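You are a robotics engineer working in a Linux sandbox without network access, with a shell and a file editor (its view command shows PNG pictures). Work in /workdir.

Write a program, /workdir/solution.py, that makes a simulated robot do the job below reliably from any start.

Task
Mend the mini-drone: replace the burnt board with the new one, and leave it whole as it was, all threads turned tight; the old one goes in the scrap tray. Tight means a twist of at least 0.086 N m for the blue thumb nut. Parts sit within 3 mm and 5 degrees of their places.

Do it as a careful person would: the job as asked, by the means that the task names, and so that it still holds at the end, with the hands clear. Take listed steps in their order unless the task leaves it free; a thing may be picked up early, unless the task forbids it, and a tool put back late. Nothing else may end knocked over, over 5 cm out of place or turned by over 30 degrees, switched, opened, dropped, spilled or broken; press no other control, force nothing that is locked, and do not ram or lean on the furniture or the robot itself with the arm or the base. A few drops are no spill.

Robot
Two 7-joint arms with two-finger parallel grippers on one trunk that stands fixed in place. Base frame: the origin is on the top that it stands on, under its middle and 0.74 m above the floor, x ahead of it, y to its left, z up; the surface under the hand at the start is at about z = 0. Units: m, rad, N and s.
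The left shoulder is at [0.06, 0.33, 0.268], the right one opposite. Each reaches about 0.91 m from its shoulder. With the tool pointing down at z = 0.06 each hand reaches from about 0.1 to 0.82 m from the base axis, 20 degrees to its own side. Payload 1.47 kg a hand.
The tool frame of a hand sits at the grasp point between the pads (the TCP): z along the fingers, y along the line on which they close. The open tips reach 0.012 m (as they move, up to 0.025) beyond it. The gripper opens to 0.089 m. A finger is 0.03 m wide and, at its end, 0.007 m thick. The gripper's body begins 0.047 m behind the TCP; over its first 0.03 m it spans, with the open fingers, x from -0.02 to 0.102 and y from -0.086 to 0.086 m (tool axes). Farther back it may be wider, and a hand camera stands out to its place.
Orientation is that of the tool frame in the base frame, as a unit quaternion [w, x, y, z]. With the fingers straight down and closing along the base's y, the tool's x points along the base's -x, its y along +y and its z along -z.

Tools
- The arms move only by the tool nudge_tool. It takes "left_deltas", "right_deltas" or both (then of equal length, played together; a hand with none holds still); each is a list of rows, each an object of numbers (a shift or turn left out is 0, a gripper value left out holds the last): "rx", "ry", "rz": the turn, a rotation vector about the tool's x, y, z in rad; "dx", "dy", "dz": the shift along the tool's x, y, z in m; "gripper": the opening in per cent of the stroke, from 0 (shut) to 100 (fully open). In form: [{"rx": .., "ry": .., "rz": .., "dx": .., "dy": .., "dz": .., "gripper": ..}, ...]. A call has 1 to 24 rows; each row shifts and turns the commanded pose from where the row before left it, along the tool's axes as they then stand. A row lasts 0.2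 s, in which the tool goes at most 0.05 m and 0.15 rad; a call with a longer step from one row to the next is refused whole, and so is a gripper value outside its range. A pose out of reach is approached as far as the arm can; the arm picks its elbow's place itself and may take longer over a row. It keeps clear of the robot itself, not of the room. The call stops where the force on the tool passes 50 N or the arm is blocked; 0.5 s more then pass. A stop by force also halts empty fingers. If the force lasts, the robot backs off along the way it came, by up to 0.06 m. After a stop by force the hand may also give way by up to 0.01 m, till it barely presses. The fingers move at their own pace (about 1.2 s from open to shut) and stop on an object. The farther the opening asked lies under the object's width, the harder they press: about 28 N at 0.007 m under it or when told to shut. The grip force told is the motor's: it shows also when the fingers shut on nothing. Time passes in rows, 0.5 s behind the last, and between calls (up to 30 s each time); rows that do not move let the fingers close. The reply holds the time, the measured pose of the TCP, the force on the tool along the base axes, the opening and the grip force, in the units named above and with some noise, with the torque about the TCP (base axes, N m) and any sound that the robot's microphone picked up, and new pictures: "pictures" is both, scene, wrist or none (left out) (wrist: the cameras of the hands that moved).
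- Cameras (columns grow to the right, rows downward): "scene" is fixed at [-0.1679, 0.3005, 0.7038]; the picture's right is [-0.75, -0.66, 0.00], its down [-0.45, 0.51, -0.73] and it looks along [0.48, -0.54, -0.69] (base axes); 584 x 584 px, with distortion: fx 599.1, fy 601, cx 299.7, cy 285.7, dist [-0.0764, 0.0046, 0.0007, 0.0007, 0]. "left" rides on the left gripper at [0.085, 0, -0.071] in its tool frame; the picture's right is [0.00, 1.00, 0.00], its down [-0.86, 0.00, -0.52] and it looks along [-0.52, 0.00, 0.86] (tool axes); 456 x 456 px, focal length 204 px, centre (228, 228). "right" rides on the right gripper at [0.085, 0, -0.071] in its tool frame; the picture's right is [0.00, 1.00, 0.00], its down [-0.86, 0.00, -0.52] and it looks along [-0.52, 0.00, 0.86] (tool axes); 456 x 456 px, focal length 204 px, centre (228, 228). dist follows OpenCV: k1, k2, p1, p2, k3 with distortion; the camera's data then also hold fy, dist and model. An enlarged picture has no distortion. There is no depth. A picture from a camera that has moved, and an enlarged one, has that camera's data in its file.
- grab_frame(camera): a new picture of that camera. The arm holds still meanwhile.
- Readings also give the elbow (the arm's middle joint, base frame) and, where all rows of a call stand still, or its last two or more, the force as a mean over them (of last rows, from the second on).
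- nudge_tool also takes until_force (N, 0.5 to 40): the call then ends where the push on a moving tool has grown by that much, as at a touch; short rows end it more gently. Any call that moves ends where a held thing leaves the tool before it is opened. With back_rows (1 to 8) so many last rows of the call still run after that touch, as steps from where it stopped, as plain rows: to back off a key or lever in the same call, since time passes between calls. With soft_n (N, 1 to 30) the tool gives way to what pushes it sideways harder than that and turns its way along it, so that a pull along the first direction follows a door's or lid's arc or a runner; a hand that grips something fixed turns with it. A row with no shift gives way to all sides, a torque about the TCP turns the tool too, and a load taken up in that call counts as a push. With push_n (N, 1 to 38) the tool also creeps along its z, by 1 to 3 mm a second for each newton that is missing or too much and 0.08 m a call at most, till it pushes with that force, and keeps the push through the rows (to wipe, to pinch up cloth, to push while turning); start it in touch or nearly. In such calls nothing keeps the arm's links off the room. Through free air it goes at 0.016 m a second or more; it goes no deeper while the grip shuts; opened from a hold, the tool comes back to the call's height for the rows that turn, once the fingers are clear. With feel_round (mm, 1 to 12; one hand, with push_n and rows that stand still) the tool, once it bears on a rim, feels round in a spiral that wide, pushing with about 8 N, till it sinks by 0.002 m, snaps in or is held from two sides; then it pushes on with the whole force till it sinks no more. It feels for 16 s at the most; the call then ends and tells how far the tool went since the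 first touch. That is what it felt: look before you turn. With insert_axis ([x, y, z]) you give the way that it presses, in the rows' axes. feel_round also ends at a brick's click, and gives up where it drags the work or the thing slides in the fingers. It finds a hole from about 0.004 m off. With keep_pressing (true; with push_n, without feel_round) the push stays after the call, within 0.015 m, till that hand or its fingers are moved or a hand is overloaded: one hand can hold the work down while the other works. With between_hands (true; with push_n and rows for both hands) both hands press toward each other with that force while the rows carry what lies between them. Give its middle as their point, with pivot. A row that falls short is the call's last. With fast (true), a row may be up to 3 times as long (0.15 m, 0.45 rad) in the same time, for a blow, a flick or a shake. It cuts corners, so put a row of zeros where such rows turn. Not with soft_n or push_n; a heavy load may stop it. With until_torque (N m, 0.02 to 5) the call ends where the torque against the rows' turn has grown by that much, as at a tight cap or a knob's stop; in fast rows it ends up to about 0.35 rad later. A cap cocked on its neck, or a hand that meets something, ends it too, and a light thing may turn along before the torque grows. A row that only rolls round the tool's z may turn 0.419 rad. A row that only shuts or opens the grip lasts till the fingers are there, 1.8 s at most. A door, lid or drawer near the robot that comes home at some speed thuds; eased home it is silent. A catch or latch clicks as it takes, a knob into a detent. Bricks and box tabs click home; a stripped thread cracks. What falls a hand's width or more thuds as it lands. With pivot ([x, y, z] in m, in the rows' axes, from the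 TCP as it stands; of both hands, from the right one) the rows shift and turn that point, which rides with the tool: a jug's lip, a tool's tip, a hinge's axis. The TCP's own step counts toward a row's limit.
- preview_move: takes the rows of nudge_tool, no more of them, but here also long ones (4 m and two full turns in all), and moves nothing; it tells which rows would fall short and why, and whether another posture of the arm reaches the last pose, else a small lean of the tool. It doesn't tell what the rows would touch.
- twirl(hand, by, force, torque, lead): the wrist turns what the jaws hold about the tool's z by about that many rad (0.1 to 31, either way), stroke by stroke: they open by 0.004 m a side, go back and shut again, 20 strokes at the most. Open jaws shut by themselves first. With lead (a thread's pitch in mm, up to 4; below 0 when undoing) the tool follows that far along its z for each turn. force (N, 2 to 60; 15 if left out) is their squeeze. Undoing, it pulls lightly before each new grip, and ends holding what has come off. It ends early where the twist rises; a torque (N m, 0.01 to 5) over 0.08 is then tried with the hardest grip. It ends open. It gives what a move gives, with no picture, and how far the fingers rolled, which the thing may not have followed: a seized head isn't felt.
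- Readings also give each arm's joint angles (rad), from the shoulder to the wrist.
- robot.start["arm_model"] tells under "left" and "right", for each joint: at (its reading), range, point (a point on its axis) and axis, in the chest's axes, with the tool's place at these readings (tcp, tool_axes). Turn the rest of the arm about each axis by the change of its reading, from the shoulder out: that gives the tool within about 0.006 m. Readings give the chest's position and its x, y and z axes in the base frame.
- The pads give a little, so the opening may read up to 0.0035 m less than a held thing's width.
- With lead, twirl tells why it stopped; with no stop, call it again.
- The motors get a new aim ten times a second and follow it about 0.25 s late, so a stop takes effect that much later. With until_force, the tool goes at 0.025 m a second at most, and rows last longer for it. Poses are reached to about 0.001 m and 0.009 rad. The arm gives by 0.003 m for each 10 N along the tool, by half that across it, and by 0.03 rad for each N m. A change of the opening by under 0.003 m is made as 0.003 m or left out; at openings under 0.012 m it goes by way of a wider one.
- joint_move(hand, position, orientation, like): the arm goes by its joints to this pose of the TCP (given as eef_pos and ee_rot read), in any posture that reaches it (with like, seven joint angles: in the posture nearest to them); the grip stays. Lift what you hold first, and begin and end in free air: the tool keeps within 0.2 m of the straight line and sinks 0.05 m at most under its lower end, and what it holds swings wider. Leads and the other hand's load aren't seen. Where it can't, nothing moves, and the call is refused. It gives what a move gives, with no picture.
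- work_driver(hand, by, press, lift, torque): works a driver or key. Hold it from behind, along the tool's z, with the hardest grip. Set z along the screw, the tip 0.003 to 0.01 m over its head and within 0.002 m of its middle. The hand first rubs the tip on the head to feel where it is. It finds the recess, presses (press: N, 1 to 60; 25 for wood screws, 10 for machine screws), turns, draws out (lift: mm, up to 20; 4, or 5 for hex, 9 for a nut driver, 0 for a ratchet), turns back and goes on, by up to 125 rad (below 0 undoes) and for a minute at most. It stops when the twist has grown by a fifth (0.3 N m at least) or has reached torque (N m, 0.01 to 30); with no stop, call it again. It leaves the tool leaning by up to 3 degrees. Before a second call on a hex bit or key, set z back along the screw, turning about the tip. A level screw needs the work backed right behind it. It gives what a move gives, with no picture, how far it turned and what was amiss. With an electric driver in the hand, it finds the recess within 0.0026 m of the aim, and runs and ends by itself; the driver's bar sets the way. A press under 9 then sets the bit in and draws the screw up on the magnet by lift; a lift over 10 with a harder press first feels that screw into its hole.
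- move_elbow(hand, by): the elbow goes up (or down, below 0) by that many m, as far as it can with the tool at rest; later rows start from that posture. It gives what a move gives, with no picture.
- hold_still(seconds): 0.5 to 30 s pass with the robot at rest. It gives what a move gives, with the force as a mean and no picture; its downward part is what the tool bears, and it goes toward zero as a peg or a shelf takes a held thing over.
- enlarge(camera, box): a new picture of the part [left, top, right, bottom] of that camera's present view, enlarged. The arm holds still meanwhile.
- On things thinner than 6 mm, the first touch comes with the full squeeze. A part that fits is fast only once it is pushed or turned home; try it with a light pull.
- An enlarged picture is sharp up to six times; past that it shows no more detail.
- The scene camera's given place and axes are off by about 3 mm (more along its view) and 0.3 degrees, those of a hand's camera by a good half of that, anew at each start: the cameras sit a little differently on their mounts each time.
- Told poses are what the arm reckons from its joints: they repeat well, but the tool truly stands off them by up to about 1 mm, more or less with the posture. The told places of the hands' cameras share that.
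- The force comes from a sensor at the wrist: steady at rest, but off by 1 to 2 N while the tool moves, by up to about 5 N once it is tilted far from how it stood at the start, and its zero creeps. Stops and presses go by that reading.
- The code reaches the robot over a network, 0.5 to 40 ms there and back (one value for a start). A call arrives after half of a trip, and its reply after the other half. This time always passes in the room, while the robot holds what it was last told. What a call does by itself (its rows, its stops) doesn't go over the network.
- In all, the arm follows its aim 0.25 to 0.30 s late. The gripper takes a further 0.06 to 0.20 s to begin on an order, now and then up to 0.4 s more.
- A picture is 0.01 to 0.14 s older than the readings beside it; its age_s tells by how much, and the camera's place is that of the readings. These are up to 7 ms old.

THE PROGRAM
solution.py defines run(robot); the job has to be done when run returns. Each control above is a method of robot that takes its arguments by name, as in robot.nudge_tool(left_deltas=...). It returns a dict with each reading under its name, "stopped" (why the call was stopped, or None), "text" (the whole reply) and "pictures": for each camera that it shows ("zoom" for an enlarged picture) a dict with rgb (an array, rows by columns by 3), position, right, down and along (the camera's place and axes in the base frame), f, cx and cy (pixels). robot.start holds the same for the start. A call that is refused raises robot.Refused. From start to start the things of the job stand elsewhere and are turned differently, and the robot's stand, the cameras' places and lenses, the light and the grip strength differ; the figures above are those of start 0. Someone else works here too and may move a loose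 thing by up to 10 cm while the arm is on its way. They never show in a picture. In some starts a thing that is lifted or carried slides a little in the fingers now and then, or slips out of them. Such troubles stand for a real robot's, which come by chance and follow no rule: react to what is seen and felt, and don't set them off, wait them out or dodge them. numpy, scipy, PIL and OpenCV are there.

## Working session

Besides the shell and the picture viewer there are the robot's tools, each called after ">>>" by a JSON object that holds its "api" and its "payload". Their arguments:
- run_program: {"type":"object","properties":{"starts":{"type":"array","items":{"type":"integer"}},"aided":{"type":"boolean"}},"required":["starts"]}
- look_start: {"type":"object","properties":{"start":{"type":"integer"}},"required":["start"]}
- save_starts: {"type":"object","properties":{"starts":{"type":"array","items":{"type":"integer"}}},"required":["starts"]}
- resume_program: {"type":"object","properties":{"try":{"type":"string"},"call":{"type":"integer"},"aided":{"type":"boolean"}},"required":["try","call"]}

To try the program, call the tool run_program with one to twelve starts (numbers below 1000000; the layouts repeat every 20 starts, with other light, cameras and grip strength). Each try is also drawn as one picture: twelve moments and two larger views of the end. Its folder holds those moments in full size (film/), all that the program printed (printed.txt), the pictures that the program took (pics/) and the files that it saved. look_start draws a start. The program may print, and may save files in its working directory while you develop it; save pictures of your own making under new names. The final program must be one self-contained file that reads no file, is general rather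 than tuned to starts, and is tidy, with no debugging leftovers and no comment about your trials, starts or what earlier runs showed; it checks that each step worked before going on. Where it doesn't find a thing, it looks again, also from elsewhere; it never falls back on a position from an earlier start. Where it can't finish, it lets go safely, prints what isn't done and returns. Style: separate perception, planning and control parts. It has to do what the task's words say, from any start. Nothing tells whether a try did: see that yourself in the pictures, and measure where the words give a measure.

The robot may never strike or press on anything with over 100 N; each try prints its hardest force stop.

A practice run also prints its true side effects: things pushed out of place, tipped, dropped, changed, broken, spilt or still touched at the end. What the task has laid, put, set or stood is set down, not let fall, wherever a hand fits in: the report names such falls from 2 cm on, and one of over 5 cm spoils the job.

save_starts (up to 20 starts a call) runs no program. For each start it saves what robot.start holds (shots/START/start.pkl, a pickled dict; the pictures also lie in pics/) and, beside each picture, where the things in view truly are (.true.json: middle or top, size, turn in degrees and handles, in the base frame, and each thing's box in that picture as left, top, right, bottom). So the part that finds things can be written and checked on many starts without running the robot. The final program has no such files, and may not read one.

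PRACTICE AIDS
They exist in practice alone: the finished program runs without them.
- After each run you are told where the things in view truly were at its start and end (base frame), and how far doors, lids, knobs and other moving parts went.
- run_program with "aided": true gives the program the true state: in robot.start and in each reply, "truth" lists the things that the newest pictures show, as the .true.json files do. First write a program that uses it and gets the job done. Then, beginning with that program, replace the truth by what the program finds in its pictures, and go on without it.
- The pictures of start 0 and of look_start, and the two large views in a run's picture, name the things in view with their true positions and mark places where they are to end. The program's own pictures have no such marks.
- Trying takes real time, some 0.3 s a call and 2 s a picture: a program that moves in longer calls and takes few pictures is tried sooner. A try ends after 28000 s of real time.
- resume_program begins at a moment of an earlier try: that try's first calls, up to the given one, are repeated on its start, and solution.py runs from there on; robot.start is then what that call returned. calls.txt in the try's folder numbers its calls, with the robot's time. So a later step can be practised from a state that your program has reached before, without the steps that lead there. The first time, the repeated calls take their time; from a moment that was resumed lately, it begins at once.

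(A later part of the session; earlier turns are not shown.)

>>> {"api": "run_program", "payload": {"starts": [238,239,240,241,242,243,244,245,246,247,248,249]}}

```text
start 238: the program ran to its end; ended at 824 s after 511 calls; force stops 0; side effects: none; picture: runs/062_start238/film.png
truly, at the start (base frame, m): ducted frame middle [0.281, -0.118, 0.03], turned -97.0 degrees; new board middle [0.133, -0.002, 0.005], turned -102.0 degrees; drone canopy middle [0.282, -0.119, 0.043], turned -97.0 degrees; blue thumb nut middle [0.251, -0.115, 0.059], turned -97.0 degrees; blue thumb nut middle [0.312, -0.123, 0.059], turned -97.0 degrees; burnt board middle [0.282, -0.119, 0.038], turned -97.0 degrees; scrap tray top [0.23, -0.3, 0.004], turned -93.0 degrees; mini-drone leaflet middle [0.525, -0.055, 0.133], turned -90.0 degrees; scrap tray middle [0.23, -0.3, 0.011], turned -93.0 degrees; lithium cell middle [0.381, 0.193, 0.041], turned -90.0 degrees; lithium cell middle [0.329, 0.193, 0.041], turned -90.0 degrees; lithium cell middle [0.381, 0.245, 0.041], turned -90.0 degrees; lithium cell middle [0.329, 0.245, 0.041], turned -90.0 degrees; spares pad middle [0.23, 0.06, 0.004], turned -86.0 degrees; cell stand middle [0.355, 0.245, 0.009], turned -90.0 degrees; lithium cell middle [0.381, 0.297, 0.041], turned -90.0 degrees
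truly, at the end (base frame, m): ducted frame middle [0.282, -0.12, 0.03], turned -94.0 degrees; new board middle [0.283, -0.121, 0.038], turned -94.0 degrees; drone canopy middle [0.283, -0.12, 0.043], turned -94.0 degrees; blue thumb nut middle [0.252, -0.118, 0.059], turned 82.0 degrees; blue thumb nut middle [0.314, -0.123, 0.059], turned -50.0 degrees; burnt board middle [0.229, -0.3, 0.009], turned -93.0 degrees; scrap tray top [0.23, -0.3, 0.004], turned -93.0 degrees; mini-drone leaflet middle [0.525, -0.055, 0.133], turned -90.0 degrees; scrap tray middle [0.23, -0.3, 0.011], turned -93.0 degrees; spares pad middle [0.23, 0.06, 0.004], turned -86.0 degrees; lithium cell middle [0.329, 0.193, 0.041], turned -90.0 degrees; lithium cell middle [0.381, 0.193, 0.041], turned -90.0 degrees; red socket cap middle [0.243, 0.21, 0.014], turned -90.0 degrees; lithium cell middle [0.329, 0.245, 0.041], turned -90.0 degrees; brass thumb nut middle [0.187, 0.21, 0.012], turned 90.0 degrees; lithium cell middle [0.381, 0.245, 0.041], turned -90.0 degrees
done: look over the table
done: take off the first nut
done: take off the second nut
done: take off the canopy
done: scrap the burnt board
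done: put on the new board
done: put on the canopy
done: put on the first nut
done: put on the second nut
done: tighten the first nut
done: tighten the second nut
done: inspect the drone

start 239: the program ran to its end; ended at 847 s after 532 calls; force stops 0; side effects: none; picture: runs/062_start239/film.png
truly, at the start (base frame, m): ducted frame middle [0.326, -0.125, 0.03], turned -92.0 degrees; new board middle [0.315, 0.03, 0.005], turned -29.0 degrees; drone canopy middle [0.327, -0.125, 0.043], turned -92.0 degrees; blue thumb nut middle [0.296, -0.124, 0.059], turned -92.0 degrees; blue thumb nut middle [0.358, -0.126, 0.059], turned -92.0 degrees; burnt board middle [0.327, -0.125, 0.038], turned -92.0 degrees; scrap tray top [0.23, -0.3, 0.004], turned -93.0 degrees; mini-drone leaflet middle [0.569, -0.115, 0.133], turned -90.0 degrees; lithium cell middle [0.381, 0.193, 0.041], turned -90.0 degrees; lithium cell middle [0.329, 0.193, 0.041], turned -90.0 degrees; lithium cell middle [0.381, 0.245, 0.041], turned -90.0 degrees; lithium cell middle [0.329, 0.245, 0.041], turned -90.0 degrees; scrap tray middle [0.23, -0.3, 0.011], turned -93.0 degrees; spares pad middle [0.23, 0.06, 0.004], turned -86.0 degrees; cell stand middle [0.355, 0.245, 0.009], turned -90.0 degrees; lithium cell middle [0.381, 0.297, 0.041], turned -90.0 degrees
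truly, at the end (base frame, m): ducted frame middle [0.327, -0.125, 0.03], turned -88.0 degrees; new board middle [0.328, -0.125, 0.038], turned -88.0 degrees; drone canopy middle [0.328, -0.125, 0.043], turned -88.0 degrees; blue thumb nut middle [0.297, -0.126, 0.059], turned -45.0 degrees; blue thumb nut middle [0.359, -0.124, 0.059], turned -42.0 degrees; burnt board middle [0.229, -0.3, 0.009], turned -93.0 degrees; scrap tray top [0.23, -0.3, 0.004], turned -93.0 degrees; mini-drone leaflet middle [0.569, -0.115, 0.133], turned -90.0 degrees; scrap tray middle [0.23, -0.3, 0.011], turned -93.0 degrees; spares pad middle [0.23, 0.06, 0.004], turned -86.0 degrees; lithium cell middle [0.381, 0.193, 0.041], turned -90.0 degrees; lithium cell middle [0.329, 0.193, 0.041], turned -90.0 degrees; red socket cap middle [0.243, 0.21, 0.014], turned -90.0 degrees; lithium cell middle [0.381, 0.245, 0.041], turned -90.0 degrees; lithium cell middle [0.329, 0.245, 0.041], turned -90.0 degrees; cell stand middle [0.355, 0.245, 0.009], turned -90.0 degrees
done: look over the table
done: take off the first nut
done: take off the second nut
take off the canopy: the canopy slipped out of the fingers
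done: take off the canopy
done: scrap the burnt board
done: put on the new board
done: put on the canopy
done: put on the first nut
done: put on the second nut
done: tighten the first nut
done: tighten the second nut
done: inspect the drone

start 240: the program ran to its end; ended at 816 s after 511 calls; force stops 0; side effects: none; picture: runs/062_start240/film.png
truly, at the start (base frame, m): ducted frame middle [0.204, -0.113, 0.03], turned -79.0 degrees; new board middle [0.353, -0.088, 0.005], turned 112.0 degrees; drone canopy middle [0.205, -0.113, 0.043], turned -79.0 degrees; blue thumb nut middle [0.174, -0.119, 0.059], turned -79.0 degrees; blue thumb nut middle [0.235, -0.106, 0.059], turned -79.0 degrees; burnt board middle [0.205, -0.113, 0.038], turned -79.0 degrees; scrap tray top [0.23, -0.3, 0.004], turned -93.0 degrees; mini-drone leaflet middle [0.525, -0.149, 0.133], turned -94.0 degrees; scrap tray middle [0.23, -0.3, 0.011], turned -93.0 degrees; lithium cell middle [0.381, 0.193, 0.041], turned -90.0 degrees; lithium cell middle [0.329, 0.193, 0.041], turned -90.0 degrees; spares pad middle [0.23, 0.06, 0.004], turned -86.0 degrees; lithium cell middle [0.381, 0.245, 0.041], turned -90.0 degrees; lithium cell middle [0.329, 0.245, 0.041], turned -90.0 degrees; cell stand middle [0.355, 0.245, 0.009], turned -90.0 degrees
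truly, at the end (base frame, m): ducted frame middle [0.203, -0.111, 0.03], turned -76.0 degrees; new board middle [0.204, -0.11, 0.038], turned -76.0 degrees; drone canopy middle [0.205, -0.11, 0.043], turned -76.0 degrees; blue thumb nut middle [0.174, -0.118, 0.059], turned -29.0 degrees; blue thumb nut middle [0.234, -0.103, 0.059], turned -29.0 degrees; burnt board middle [0.23, -0.3, 0.009], turned -93.0 degrees; scrap tray top [0.23, -0.3, 0.004], turned -93.0 degrees; spares pad middle [0.23, 0.06, 0.004], turned -86.0 degrees; scrap tray middle [0.23, -0.3, 0.011], turned -93.0 degrees; mini-drone leaflet middle [0.525, -0.149, 0.133], turned -94.0 degrees; lithium cell middle [0.329, 0.193, 0.041], turned -90.0 degrees; red socket cap middle [0.243, 0.21, 0.014], turned -90.0 degrees; lithium cell middle [0.381, 0.193, 0.041], turned -90.0 degrees; brass thumb nut middle [0.187, 0.21, 0.012], turned 90.0 degrees; lithium cell middle [0.329, 0.245, 0.041], turned -90.0 degrees; small parts board middle [0.215, 0.245, 0.01], turned -90.0 degrees
done: look over the table
done: take off the first nut
done: take off the second nut
done: take off the canopy
done: scrap the burnt board
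done: put on the new board
done: put on the canopy
done: put on the first nut
done: put on the second nut
done: tighten the first nut
done: tighten the second nut
done: inspect the drone

start 241: the program ran to its end; ended at 953 s after 589 calls; force stops 0; side effects: none; picture: runs/062_start241/film.png
truly, at the start (base frame, m): ducted frame middle [0.184, -0.179, 0.03], turned -92.0 degrees; new board middle [0.264, 0.024, 0.01], turned 142.0 degrees; drone canopy middle [0.185, -0.179, 0.043], turned -92.0 degrees; blue thumb nut middle [0.154, -0.177, 0.059], turned -92.0 degrees; blue thumb nut middle [0.216, -0.18, 0.059], turned -92.0 degrees; burnt board middle [0.185, -0.179, 0.038], turned -92.0 degrees; scrap tray top [0.23, -0.35, 0.004], turned -93.0 degrees; mini-drone leaflet middle [0.543, -0.163, 0.133], turned -89.0 degrees; spares pad middle [0.312, -0.004, 0.004], turned -108.0 degrees; scrap tray middle [0.23, -0.35, 0.011], turned -93.0 degrees; lithium cell middle [0.381, 0.143, 0.041], turned -90.0 degrees; lithium cell middle [0.329, 0.143, 0.041], turned -90.0 degrees; lithium cell middle [0.381, 0.195, 0.041], turned -90.0 degrees; lithium cell middle [0.329, 0.195, 0.041], turned -90.0 degrees; cell stand middle [0.355, 0.195, 0.009], turned -90.0 degrees; red socket cap middle [0.243, 0.16, 0.014], turned -90.0 degrees
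truly, at the end (base frame, m): ducted frame middle [0.183, -0.179, 0.03], turned -89.0 degrees; new board middle [0.184, -0.178, 0.038], turned -89.0 degrees; drone canopy middle [0.184, -0.179, 0.043], turned -89.0 degrees; blue thumb nut middle [0.153, -0.179, 0.059], turned -12.0 degrees; blue thumb nut middle [0.215, -0.178, 0.059], turned 25.0 degrees; burnt board middle [0.23, -0.35, 0.009], turned -93.0 degrees; scrap tray top [0.23, -0.35, 0.004], turned -93.0 degrees; scrap tray middle [0.23, -0.35, 0.011], turned -93.0 degrees; spares pad middle [0.312, -0.004, 0.004], turned -108.0 degrees; mini-drone leaflet middle [0.543, -0.163, 0.133], turned -89.0 degrees; lithium cell middle [0.329, 0.143, 0.041], turned -90.0 degrees; red socket cap middle [0.243, 0.16, 0.014], turned -90.0 degrees; brass thumb nut middle [0.187, 0.16, 0.012], turned 90.0 degrees; lithium cell middle [0.381, 0.143, 0.041], turned -90.0 degrees; lithium cell middle [0.329, 0.195, 0.041], turned -90.0 degrees; small parts board middle [0.215, 0.195, 0.01], turned -90.0 degrees
done: look over the table
done: take off the first nut
done: take off the second nut
done: take off the canopy
done: scrap the burnt board
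done: put on the new board
put on the canopy: the fingers missed the canopy
put on the canopy: the arm didn't get through: out of reach
done: put on the canopy
done: put on the first nut
done: put on the second nut
done: tighten the first nut
done: tighten the second nut
done: inspect the drone

start 242: the program ran to its end; ended at 827 s after 531 calls; force stops 0; side effects: none; picture: runs/062_start242/film.png
truly, at the start (base frame, m): ducted frame middle [0.352, -0.105, 0.03], turned -82.0 degrees; new board middle [0.176, -0.166, 0.005], turned 26.0 degrees; drone canopy middle [0.353, -0.105, 0.043], turned -82.0 degrees; blue thumb nut middle [0.322, -0.109, 0.059], turned -82.0 degrees; blue thumb nut middle [0.384, -0.1, 0.059], turned -82.0 degrees; burnt board middle [0.353, -0.105, 0.038], turned -82.0 degrees; scrap tray top [0.23, -0.3, 0.004], turned -93.0 degrees; mini-drone leaflet middle [0.569, -0.115, 0.133], turned -90.0 degrees; scrap tray middle [0.23, -0.3, 0.011], turned -93.0 degrees; lithium cell middle [0.381, 0.193, 0.041], turned -90.0 degrees; lithium cell middle [0.329, 0.193, 0.041], turned -90.0 degrees; lithium cell middle [0.381, 0.245, 0.041], turned -90.0 degrees; lithium cell middle [0.329, 0.245, 0.041], turned -90.0 degrees; spares pad middle [0.23, 0.06, 0.004], turned -86.0 degrees; cell stand middle [0.355, 0.245, 0.009], turned -90.0 degrees; red socket cap middle [0.243, 0.21, 0.014], turned -90.0 degrees
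truly, at the end (base frame, m): ducted frame middle [0.349, -0.104, 0.03], turned -75.0 degrees; new board middle [0.349, -0.104, 0.038], turned -75.0 degrees; drone canopy middle [0.349, -0.104, 0.043], turned -74.0 degrees; blue thumb nut middle [0.32, -0.112, 0.059], turned -34.0 degrees; blue thumb nut middle [0.379, -0.096, 0.059], turned -4.0 degrees; burnt board middle [0.23, -0.301, 0.009], turned -93.0 degrees; scrap tray top [0.23, -0.3, 0.004], turned -93.0 degrees; mini-drone leaflet middle [0.569, -0.115, 0.133], turned -90.0 degrees; spares pad middle [0.23, 0.06, 0.004], turned -86.0 degrees; scrap tray middle [0.23, -0.3, 0.011], turned -93.0 degrees; lithium cell middle [0.381, 0.193, 0.041], turned -90.0 degrees; lithium cell middle [0.329, 0.193, 0.041], turned -90.0 degrees; lithium cell middle [0.381, 0.245, 0.041], turned -90.0 degrees; lithium cell middle [0.329, 0.245, 0.041], turned -90.0 degrees; red socket cap middle [0.243, 0.21, 0.014], turned -90.0 degrees; cell stand middle [0.355, 0.245, 0.009], turned -90.0 degrees
done: look over the table
done: take off the first nut
done: take off the second nut
done: take off the canopy
done: scrap the burnt board
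done: put on the new board
done: put on the canopy
done: put on the first nut
done: put on the second nut
done: tighten the first nut
done: tighten the second nut
done: inspect the drone

start 243: the program ran to its end; ended at 888 s after 569 calls; force stops 0; side effects: none; picture: runs/062_start243/film.png
truly, at the start (base frame, m): ducted frame middle [0.237, -0.117, 0.03], turned -91.0 degrees; new board middle [0.202, 0.12, 0.013], turned 38.0 degrees; drone canopy middle [0.238, -0.117, 0.043], turned -91.0 degrees; blue thumb nut middle [0.207, -0.117, 0.059], turned -91.0 degrees; blue thumb nut middle [0.269, -0.118, 0.059], turned -91.0 degrees; burnt board middle [0.238, -0.117, 0.038], turned -91.0 degrees; scrap tray top [0.23, -0.3, 0.004], turned -93.0 degrees; mini-drone leaflet middle [0.509, -0.219, 0.133], turned -77.0 degrees; scrap tray middle [0.23, -0.3, 0.011], turned -93.0 degrees; lithium cell middle [0.381, 0.193, 0.041], turned -90.0 degrees; lithium cell middle [0.329, 0.193, 0.041], turned -90.0 degrees; spares pad middle [0.217, 0.087, 0.004], turned -102.0 degrees; lithium cell middle [0.381, 0.245, 0.041], turned -90.0 degrees; lithium cell middle [0.329, 0.245, 0.041], turned -90.0 degrees; red socket cap middle [0.243, 0.21, 0.014], turned -90.0 degrees; cell stand middle [0.355, 0.245, 0.009], turned -90.0 degrees
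truly, at the end (base frame, m): ducted frame middle [0.239, -0.117, 0.03], turned -89.0 degrees; new board middle [0.24, -0.117, 0.038], turned -89.0 degrees; drone canopy middle [0.24, -0.117, 0.043], turned -89.0 degrees; blue thumb nut middle [0.209, -0.118, 0.059], turned -51.0 degrees; blue thumb nut middle [0.271, -0.116, 0.059], turned -72.0 degrees; burnt board middle [0.229, -0.3, 0.009], turned -93.0 degrees; scrap tray top [0.23, -0.3, 0.004], turned -93.0 degrees; scrap tray middle [0.23, -0.3, 0.011], turned -93.0 degrees; mini-drone leaflet middle [0.509, -0.219, 0.133], turned -77.0 degrees; spares pad middle [0.217, 0.087, 0.004], turned -102.0 degrees; lithium cell middle [0.329, 0.193, 0.041], turned -90.0 degrees; lithium cell middle [0.381, 0.193, 0.041], turned -90.0 degrees; red socket cap middle [0.243, 0.21, 0.014], turned -90.0 degrees; brass thumb nut middle [0.187, 0.21, 0.012], turned 90.0 degrees; lithium cell middle [0.329, 0.245, 0.041], turned -90.0 degrees; lithium cell middle [0.381, 0.245, 0.041], turned -90.0 degrees
done: look over the table
done: take off the first nut
done: take off the second nut
done: take off the canopy
done: scrap the burnt board
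done: put on the new board
put on the canopy: the canopy isn't where it was
done: put on the canopy
done: put on the first nut
done: put on the second nut
done: tighten the first nut
done: tighten the second nut
done: inspect the drone

start 244: the program ran to its end; ended at 879 s after 553 calls; force stops 0; side effects: none; picture: runs/062_start244/film.png
truly, at the start (base frame, m): ducted frame middle [0.188, -0.147, 0.03], turned -90.0 degrees; new board middle [0.074, 0.039, 0.011], turned -17.0 degrees; drone canopy middle [0.189, -0.147, 0.043], turned -90.0 degrees; blue thumb nut middle [0.158, -0.147, 0.059], turned -90.0 degrees; blue thumb nut middle [0.22, -0.147, 0.059], turned -90.0 degrees; burnt board middle [0.189, -0.147, 0.038], turned -90.0 degrees; scrap tray top [0.18, -0.35, 0.004], turned -93.0 degrees; mini-drone leaflet middle [0.461, -0.208, 0.133], turned -93.0 degrees; lithium cell middle [0.331, 0.143, 0.041], turned -90.0 degrees; lithium cell middle [0.279, 0.143, 0.041], turned -90.0 degrees; lithium cell middle [0.331, 0.195, 0.041], turned -90.0 degrees; lithium cell middle [0.279, 0.195, 0.041], turned -90.0 degrees; cell stand middle [0.305, 0.195, 0.009], turned -90.0 degrees; scrap tray middle [0.18, -0.35, 0.011], turned -93.0 degrees; lithium cell middle [0.331, 0.247, 0.041], turned -90.0 degrees; red socket cap middle [0.193, 0.16, 0.014], turned -90.0 degrees
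truly, at the end (base frame, m): ducted frame middle [0.191, -0.149, 0.03], turned -88.0 degrees; new board middle [0.192, -0.149, 0.038], turned -88.0 degrees; drone canopy middle [0.192, -0.149, 0.043], turned -88.0 degrees; blue thumb nut middle [0.161, -0.15, 0.059], turned -45.0 degrees; blue thumb nut middle [0.223, -0.147, 0.059], turned -46.0 degrees; burnt board middle [0.199, -0.352, 0.009], turned -93.0 degrees; scrap tray top [0.18, -0.35, 0.004], turned -93.0 degrees; mini-drone leaflet middle [0.461, -0.208, 0.133], turned -93.0 degrees; scrap tray middle [0.18, -0.35, 0.011], turned -93.0 degrees; spares pad middle [0.121, 0.048, 0.004], turned -89.0 degrees; lithium cell middle [0.279, 0.143, 0.041], turned -90.0 degrees; lithium cell middle [0.331, 0.143, 0.041], turned -90.0 degrees; red socket cap middle [0.193, 0.16, 0.014], turned -90.0 degrees; brass thumb nut middle [0.137, 0.16, 0.012], turned 90.0 degrees; lithium cell middle [0.279, 0.195, 0.041], turned -90.0 degrees; lithium cell middle [0.331, 0.195, 0.041], turned -90.0 degrees
done: look over the table
done: take off the first nut
done: take off the second nut
done: take off the canopy
done: scrap the burnt board
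done: put on the new board
done: put on the canopy
done: put on the first nut
done: put on the second nut
done: tighten the first nut
done: tighten the second nut
done: inspect the drone

start 245: the program ran to its end; ended at 865 s after 517 calls; force stops 0; side effects: none; picture: runs/062_start245/film.png
truly, at the start (base frame, m): ducted frame middle [0.211, -0.162, 0.03], turned -98.0 degrees; new board middle [0.458, -0.169, 0.005], turned -76.0 degrees; drone canopy middle [0.212, -0.162, 0.043], turned -98.0 degrees; blue thumb nut middle [0.181, -0.158, 0.059], turned -98.0 degrees; blue thumb nut middle [0.243, -0.166, 0.059], turned -98.0 degrees; burnt board middle [0.212, -0.162, 0.038], turned -98.0 degrees; scrap tray top [0.28, -0.35, 0.004], turned -93.0 degrees; mini-drone leaflet middle [0.61, -0.151, 0.133], turned -89.0 degrees; lithium cell middle [0.431, 0.143, 0.041], turned -90.0 degrees; spares pad middle [0.28, 0.01, 0.004], turned -86.0 degrees; lithium cell middle [0.379, 0.143, 0.041], turned -90.0 degrees; lithium cell middle [0.431, 0.195, 0.041], turned -90.0 degrees; scrap tray middle [0.28, -0.35, 0.011], turned -93.0 degrees; lithium cell middle [0.379, 0.195, 0.041], turned -90.0 degrees; cell stand middle [0.405, 0.195, 0.009], turned -90.0 degrees; red socket cap middle [0.293, 0.16, 0.014], turned -90.0 degrees
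truly, at the end (base frame, m): ducted frame middle [0.21, -0.163, 0.03], turned -94.0 degrees; new board middle [0.212, -0.163, 0.038], turned -94.0 degrees; drone canopy middle [0.211, -0.163, 0.043], turned -94.0 degrees; blue thumb nut middle [0.18, -0.161, 0.059], turned -53.0 degrees; blue thumb nut middle [0.242, -0.165, 0.059], turned -31.0 degrees; burnt board middle [0.28, -0.33, 0.009], turned 177.0 degrees; scrap tray top [0.28, -0.35, 0.004], turned -93.0 degrees; spares pad middle [0.28, 0.01, 0.004], turned -86.0 degrees; scrap tray middle [0.28, -0.35, 0.011], turned -93.0 degrees; lithium cell middle [0.379, 0.143, 0.041], turned -90.0 degrees; brass thumb nut middle [0.237, 0.16, 0.012], turned 90.0 degrees; mini-drone leaflet middle [0.61, -0.151, 0.133], turned -89.0 degrees; red socket cap middle [0.293, 0.16, 0.014], turned -90.0 degrees; lithium cell middle [0.431, 0.143, 0.041], turned -90.0 degrees; small parts board middle [0.265, 0.195, 0.01], turned -90.0 degrees; lithium cell middle [0.379, 0.195, 0.041], turned -90.0 degrees
done: look over the table
done: take off the first nut
done: take off the second nut
done: take off the canopy
done: scrap the burnt board
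done: put on the new board
done: put on the canopy
done: put on the first nut
done: put on the second nut
done: tighten the first nut
done: tighten the second nut
done: inspect the drone

start 246: the program ran to its end; ended at 812 s after 518 calls; force stops 0; side effects: none; picture: runs/062_start246/film.png
truly, at the start (base frame, m): ducted frame middle [0.236, -0.102, 0.03], turned -89.0 degrees; new board middle [0.374, -0.105, 0.005], turned 124.0 degrees; drone canopy middle [0.237, -0.102, 0.043], turned -89.0 degrees; blue thumb nut middle [0.206, -0.103, 0.059], turned -89.0 degrees; blue thumb nut middle [0.268, -0.102, 0.059], turned -89.0 degrees; burnt board middle [0.237, -0.102, 0.038], turned -89.0 degrees; scrap tray top [0.23, -0.3, 0.004], turned -93.0 degrees; mini-drone leaflet middle [0.548, -0.091, 0.133], turned -86.0 degrees; scrap tray middle [0.23, -0.3, 0.011], turned -93.0 degrees; lithium cell middle [0.381, 0.193, 0.041], turned -90.0 degrees; lithium cell middle [0.329, 0.193, 0.041], turned -90.0 degrees; lithium cell middle [0.381, 0.245, 0.041], turned -90.0 degrees; spares pad middle [0.23, 0.06, 0.004], turned -86.0 degrees; lithium cell middle [0.329, 0.245, 0.041], turned -90.0 degrees; cell stand middle [0.355, 0.245, 0.009], turned -90.0 degrees; lithium cell middle [0.381, 0.297, 0.041], turned -90.0 degrees
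truly, at the end (base frame, m): ducted frame middle [0.238, -0.101, 0.03], turned -85.0 degrees; new board middle [0.24, -0.101, 0.038], turned -85.0 degrees; drone canopy middle [0.239, -0.101, 0.043], turned -85.0 degrees; blue thumb nut middle [0.208, -0.104, 0.059], turned -17.0 degrees; blue thumb nut middle [0.27, -0.098, 0.059], turned -37.0 degrees; burnt board middle [0.23, -0.3, 0.009], turned -93.0 degrees; scrap tray top [0.23, -0.3, 0.004], turned -93.0 degrees; spares pad middle [0.23, 0.06, 0.004], turned -86.0 degrees; scrap tray middle [0.23, -0.3, 0.011], turned -93.0 degrees; mini-drone leaflet middle [0.548, -0.091, 0.133], turned -86.0 degrees; lithium cell middle [0.329, 0.193, 0.041], turned -90.0 degrees; lithium cell middle [0.381, 0.193, 0.041], turned -90.0 degrees; red socket cap middle [0.243, 0.21, 0.014], turned -90.0 degrees; brass thumb nut middle [0.187, 0.21, 0.012], turned 90.0 degrees; lithium cell middle [0.329, 0.245, 0.041], turned -90.0 degrees; lithium cell middle [0.381, 0.245, 0.041], turned -90.0 degrees
done: look over the table
done: take off the first nut
done: take off the second nut
done: take off the canopy
done: scrap the burnt board
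done: put on the new board
done: put on the canopy
done: put on the first nut
done: put on the second nut
done: tighten the first nut
done: tighten the second nut
done: inspect the drone

start 247: the program ran to its end; ended at 877 s after 537 calls; force stops 0; side effects: none; picture: runs/062_start247/film.png
truly, at the start (base frame, m): ducted frame middle [0.267, -0.113, 0.03], turned -101.0 degrees; new board middle [0.399, 0.062, 0.005], turned 116.0 degrees; drone canopy middle [0.268, -0.113, 0.043], turned -101.0 degrees; blue thumb nut middle [0.237, -0.107, 0.059], turned -101.0 degrees; blue thumb nut middle [0.298, -0.119, 0.059], turned -101.0 degrees; burnt board middle [0.268, -0.113, 0.038], turned -101.0 degrees; scrap tray top [0.28, -0.3, 0.004], turned -93.0 degrees; mini-drone leaflet middle [0.568, -0.152, 0.133], turned -82.0 degrees; scrap tray middle [0.28, -0.3, 0.011], turned -93.0 degrees; lithium cell middle [0.431, 0.193, 0.041], turned -90.0 degrees; lithium cell middle [0.379, 0.193, 0.041], turned -90.0 degrees; lithium cell middle [0.431, 0.245, 0.041], turned -90.0 degrees; lithium cell middle [0.379, 0.245, 0.041], turned -90.0 degrees; cell stand middle [0.405, 0.245, 0.009], turned -90.0 degrees; spares pad middle [0.28, 0.06, 0.004], turned -86.0 degrees; lithium cell middle [0.431, 0.297, 0.041], turned -90.0 degrees
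truly, at the end (base frame, m): ducted frame middle [0.265, -0.114, 0.03], turned -99.0 degrees; new board middle [0.266, -0.114, 0.038], turned -99.0 degrees; drone canopy middle [0.265, -0.114, 0.043], turned -99.0 degrees; blue thumb nut middle [0.235, -0.11, 0.059], turned 85.0 degrees; blue thumb nut middle [0.297, -0.119, 0.059], turned -79.0 degrees; burnt board middle [0.28, -0.3, 0.009], turned 177.0 degrees; scrap tray top [0.28, -0.3, 0.004], turned -93.0 degrees; scrap tray middle [0.28, -0.3, 0.011], turned -93.0 degrees; spares pad middle [0.28, 0.06, 0.004], turned -86.0 degrees; mini-drone leaflet middle [0.568, -0.152, 0.133], turned -82.0 degrees; lithium cell middle [0.379, 0.193, 0.041], turned -90.0 degrees; lithium cell middle [0.431, 0.193, 0.041], turned -90.0 degrees; red socket cap middle [0.293, 0.21, 0.014], turned -90.0 degrees; brass thumb nut middle [0.237, 0.21, 0.012], turned 90.0 degrees; lithium cell middle [0.379, 0.245, 0.041], turned -90.0 degrees; small parts board middle [0.265, 0.245, 0.01], turned -90.0 degrees
done: look over the table
done: take off the first nut
done: take off the second nut
done: take off the canopy
done: scrap the burnt board
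done: put on the new board
put on the canopy: the canopy isn't where it was
done: put on the canopy
done: put on the first nut
done: put on the second nut
done: tighten the first nut
done: tighten the second nut
done: inspect the drone

start 248: the program ran to its end; ended at 822 s after 515 calls; force stops 0; side effects: none; picture: runs/062_start248/film.png
truly, at the start (base frame, m): ducted frame middle [0.288, -0.127, 0.03], turned -93.0 degrees; new board middle [0.148, 0.02, 0.013], turned -42.0 degrees; drone canopy middle [0.289, -0.127, 0.043], turned -93.0 degrees; blue thumb nut middle [0.258, -0.126, 0.059], turned -93.0 degrees; blue thumb nut middle [0.32, -0.129, 0.059], turned -93.0 degrees; burnt board middle [0.289, -0.127, 0.038], turned -93.0 degrees; scrap tray top [0.23, -0.3, 0.004], turned -93.0 degrees; mini-drone leaflet middle [0.564, -0.056, 0.133], turned -91.0 degrees; scrap tray middle [0.23, -0.3, 0.011], turned -93.0 degrees; lithium cell middle [0.381, 0.193, 0.041], turned -90.0 degrees; lithium cell middle [0.329, 0.193, 0.041], turned -90.0 degrees; spares pad middle [0.167, 0.045, 0.004], turned -93.0 degrees; lithium cell middle [0.381, 0.245, 0.041], turned -90.0 degrees; lithium cell middle [0.329, 0.245, 0.041], turned -90.0 degrees; red socket cap middle [0.243, 0.21, 0.014], turned -90.0 degrees; cell stand middle [0.355, 0.245, 0.009], turned -90.0 degrees
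truly, at the end (base frame, m): ducted frame middle [0.29, -0.128, 0.03], turned -87.0 degrees; new board middle [0.291, -0.128, 0.038], turned -88.0 degrees; drone canopy middle [0.291, -0.128, 0.043], turned -87.0 degrees; blue thumb nut middle [0.26, -0.129, 0.059], turned -16.0 degrees; blue thumb nut middle [0.322, -0.126, 0.059], turned -18.0 degrees; burnt board middle [0.229, -0.3, 0.009], turned -93.0 degrees; scrap tray top [0.23, -0.3, 0.004], turned -93.0 degrees; mini-drone leaflet middle [0.564, -0.056, 0.133], turned -91.0 degrees; scrap tray middle [0.23, -0.3, 0.011], turned -93.0 degrees; spares pad middle [0.167, 0.045, 0.004], turned -93.0 degrees; lithium cell middle [0.329, 0.193, 0.041], turned -90.0 degrees; lithium cell middle [0.381, 0.193, 0.041], turned -90.0 degrees; red socket cap middle [0.243, 0.21, 0.014], turned -90.0 degrees; lithium cell middle [0.329, 0.245, 0.041], turned -90.0 degrees; brass thumb nut middle [0.187, 0.21, 0.012], turned 90.0 degrees; lithium cell middle [0.381, 0.245, 0.041], turned -90.0 degrees
done: look over the table
done: take off the first nut
done: take off the second nut
done: take off the canopy
done: scrap the burnt board
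done: put on the new board
done: put on the canopy
done: put on the first nut
done: put on the second nut
done: tighten the first nut
done: tighten the second nut
done: inspect the drone

start 249: the program ran to its end; ended at 902 s after 565 calls; force stops 0; side effects: none; picture: runs/062_start249/film.png
truly, at the start (base frame, m): ducted frame middle [0.207, -0.162, 0.03], turned -80.0 degrees; new board middle [0.249, -0.001, 0.011], turned -155.0 degrees; drone canopy middle [0.208, -0.162, 0.043], turned -80.0 degrees; blue thumb nut middle [0.177, -0.167, 0.059], turned -80.0 degrees; blue thumb nut middle [0.238, -0.157, 0.059], turned -80.0 degrees; burnt board middle [0.208, -0.162, 0.038], turned -80.0 degrees; scrap tray top [0.28, -0.35, 0.004], turned -93.0 degrees; mini-drone leaflet middle [0.531, -0.173, 0.133], turned -99.0 degrees; lithium cell middle [0.431, 0.143, 0.041], turned -90.0 degrees; lithium cell middle [0.379, 0.143, 0.041], turned -90.0 degrees; spares pad middle [0.29, 0.023, 0.004], turned -68.0 degrees; lithium cell middle [0.431, 0.195, 0.041], turned -90.0 degrees; lithium cell middle [0.379, 0.195, 0.041], turned -90.0 degrees; cell stand middle [0.405, 0.195, 0.009], turned -90.0 degrees; red socket cap middle [0.293, 0.16, 0.014], turned -90.0 degrees; scrap tray middle [0.28, -0.35, 0.011], turned -93.0 degrees
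truly, at the end (base frame, m): ducted frame middle [0.207, -0.165, 0.03], turned -76.0 degrees; new board middle [0.208, -0.165, 0.038], turned -76.0 degrees; drone canopy middle [0.208, -0.164, 0.043], turned -76.0 degrees; blue thumb nut middle [0.178, -0.172, 0.059], turned -61.0 degrees; blue thumb nut middle [0.238, -0.157, 0.059], turned -112.0 degrees; burnt board middle [0.281, -0.331, 0.009], turned 177.0 degrees; scrap tray top [0.28, -0.35, 0.004], turned -93.0 degrees; spares pad middle [0.29, 0.023, 0.004], turned -68.0 degrees; scrap tray middle [0.28, -0.35, 0.011], turned -93.0 degrees; mini-drone leaflet middle [0.531, -0.173, 0.133], turned -99.0 degrees; lithium cell middle [0.379, 0.143, 0.041], turned -90.0 degrees; brass thumb nut middle [0.237, 0.16, 0.012], turned 90.0 degrees; red socket cap middle [0.293, 0.16, 0.014], turned -90.0 degrees; lithium cell middle [0.431, 0.143, 0.041], turned -90.0 degrees; small parts board middle [0.265, 0.195, 0.01], turned -90.0 degrees; lithium cell middle [0.379, 0.195, 0.041], turned -90.0 degrees
done: look over the table
done: take off the first nut
done: take off the second nut
done: take off the canopy
done: scrap the burnt board
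done: put on the new board
done: put on the canopy
done: put on the first nut
put on the second nut: the fingers missed the second nut
done: put on the second nut
done: tighten the first nut
done: tighten the second nut
done: inspect the drone
```

```bash
cd /workdir && ls runs/062_start241 runs/062_start241/film && cat dev/sheet.py | head -30; cat runs/062_start241/printed.txt | head -30
```

```text
runs/062_start241:
calls.txt
film
film.png
pics
printed.txt
solution.py

runs/062_start241/film:
00_0s.png
01_39s.png
02_74s.png
03_114s.png
04_163s.png
05_232s.png
06_291s.png
07_411s.png
08_570s.png
09_705s.png
10_825s.png
11_953s.png
import sys
from PIL import Image
out,cols,size=sys.argv[1],int(sys.argv[2]),int(sys.argv[3]); fs=sys.argv[4:]
rows=(len(fs)+cols-1)//cols
im=Image.new('RGB',(cols*size,rows*size))
for i,f in enumerate(fs):
    a=Image.open(f).convert('RGB'); k=size/max(a.size); im.paste(a.resize((int(a.width*k),int(a.height*k)),Image.LANCZOS),(size*(i%cols),size*(i//cols)))
im.save(out)
done: look over the table
done: take off the first nut
done: take off the second nut
done: take off the canopy
done: scrap the burnt board
done: put on the new board
put on the canopy: the fingers missed the canopy
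put on the canopy: the arm didn't get through: out of reach
done: put on the canopy
done: put on the first nut
done: put on the second nut
done: tighten the first nut
done: tighten the second nut
done: inspect the drone
```

View /workdir/runs/062_start241/film.png

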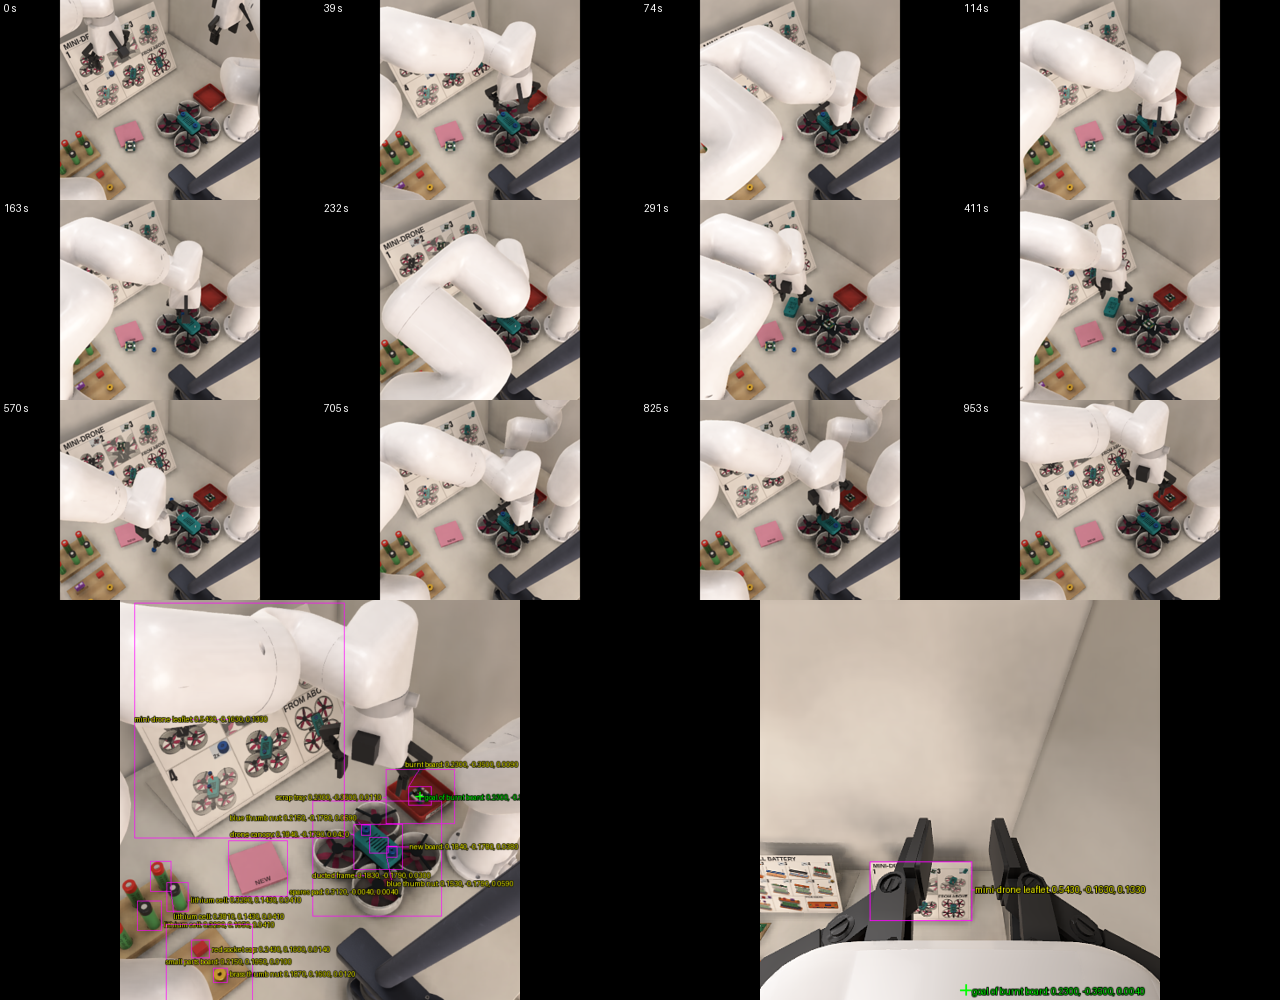

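```bash
cd /workdir && cmp solution.py dev/solution_062.txt && echo same && wc -l solution.py && grep -n -i -E "open\(|pickle|truth|\.json|start [0-9]|run [0-9]|debug|TODO|imwrite|\.save\(" solution.py | head -20; ls runs | tail -14
```

```text
same
2033 solution.py
1387:    def open(self, opening):
1504:        self.hand.open(STROKE)
1746:        hand.open(part.opening)
1792:        hand.open(part.opening)
1944:                return hand.open(nut.opening)
1987:            hand.open(hand.width + 0.008)
1991:            hand.open(STROKE)
061_start7
061_start9
062_start238
062_start239
062_start240
062_start241
062_start242
062_start243
062_start244
062_start245
062_start246
062_start247
062_start248
062_start249
```

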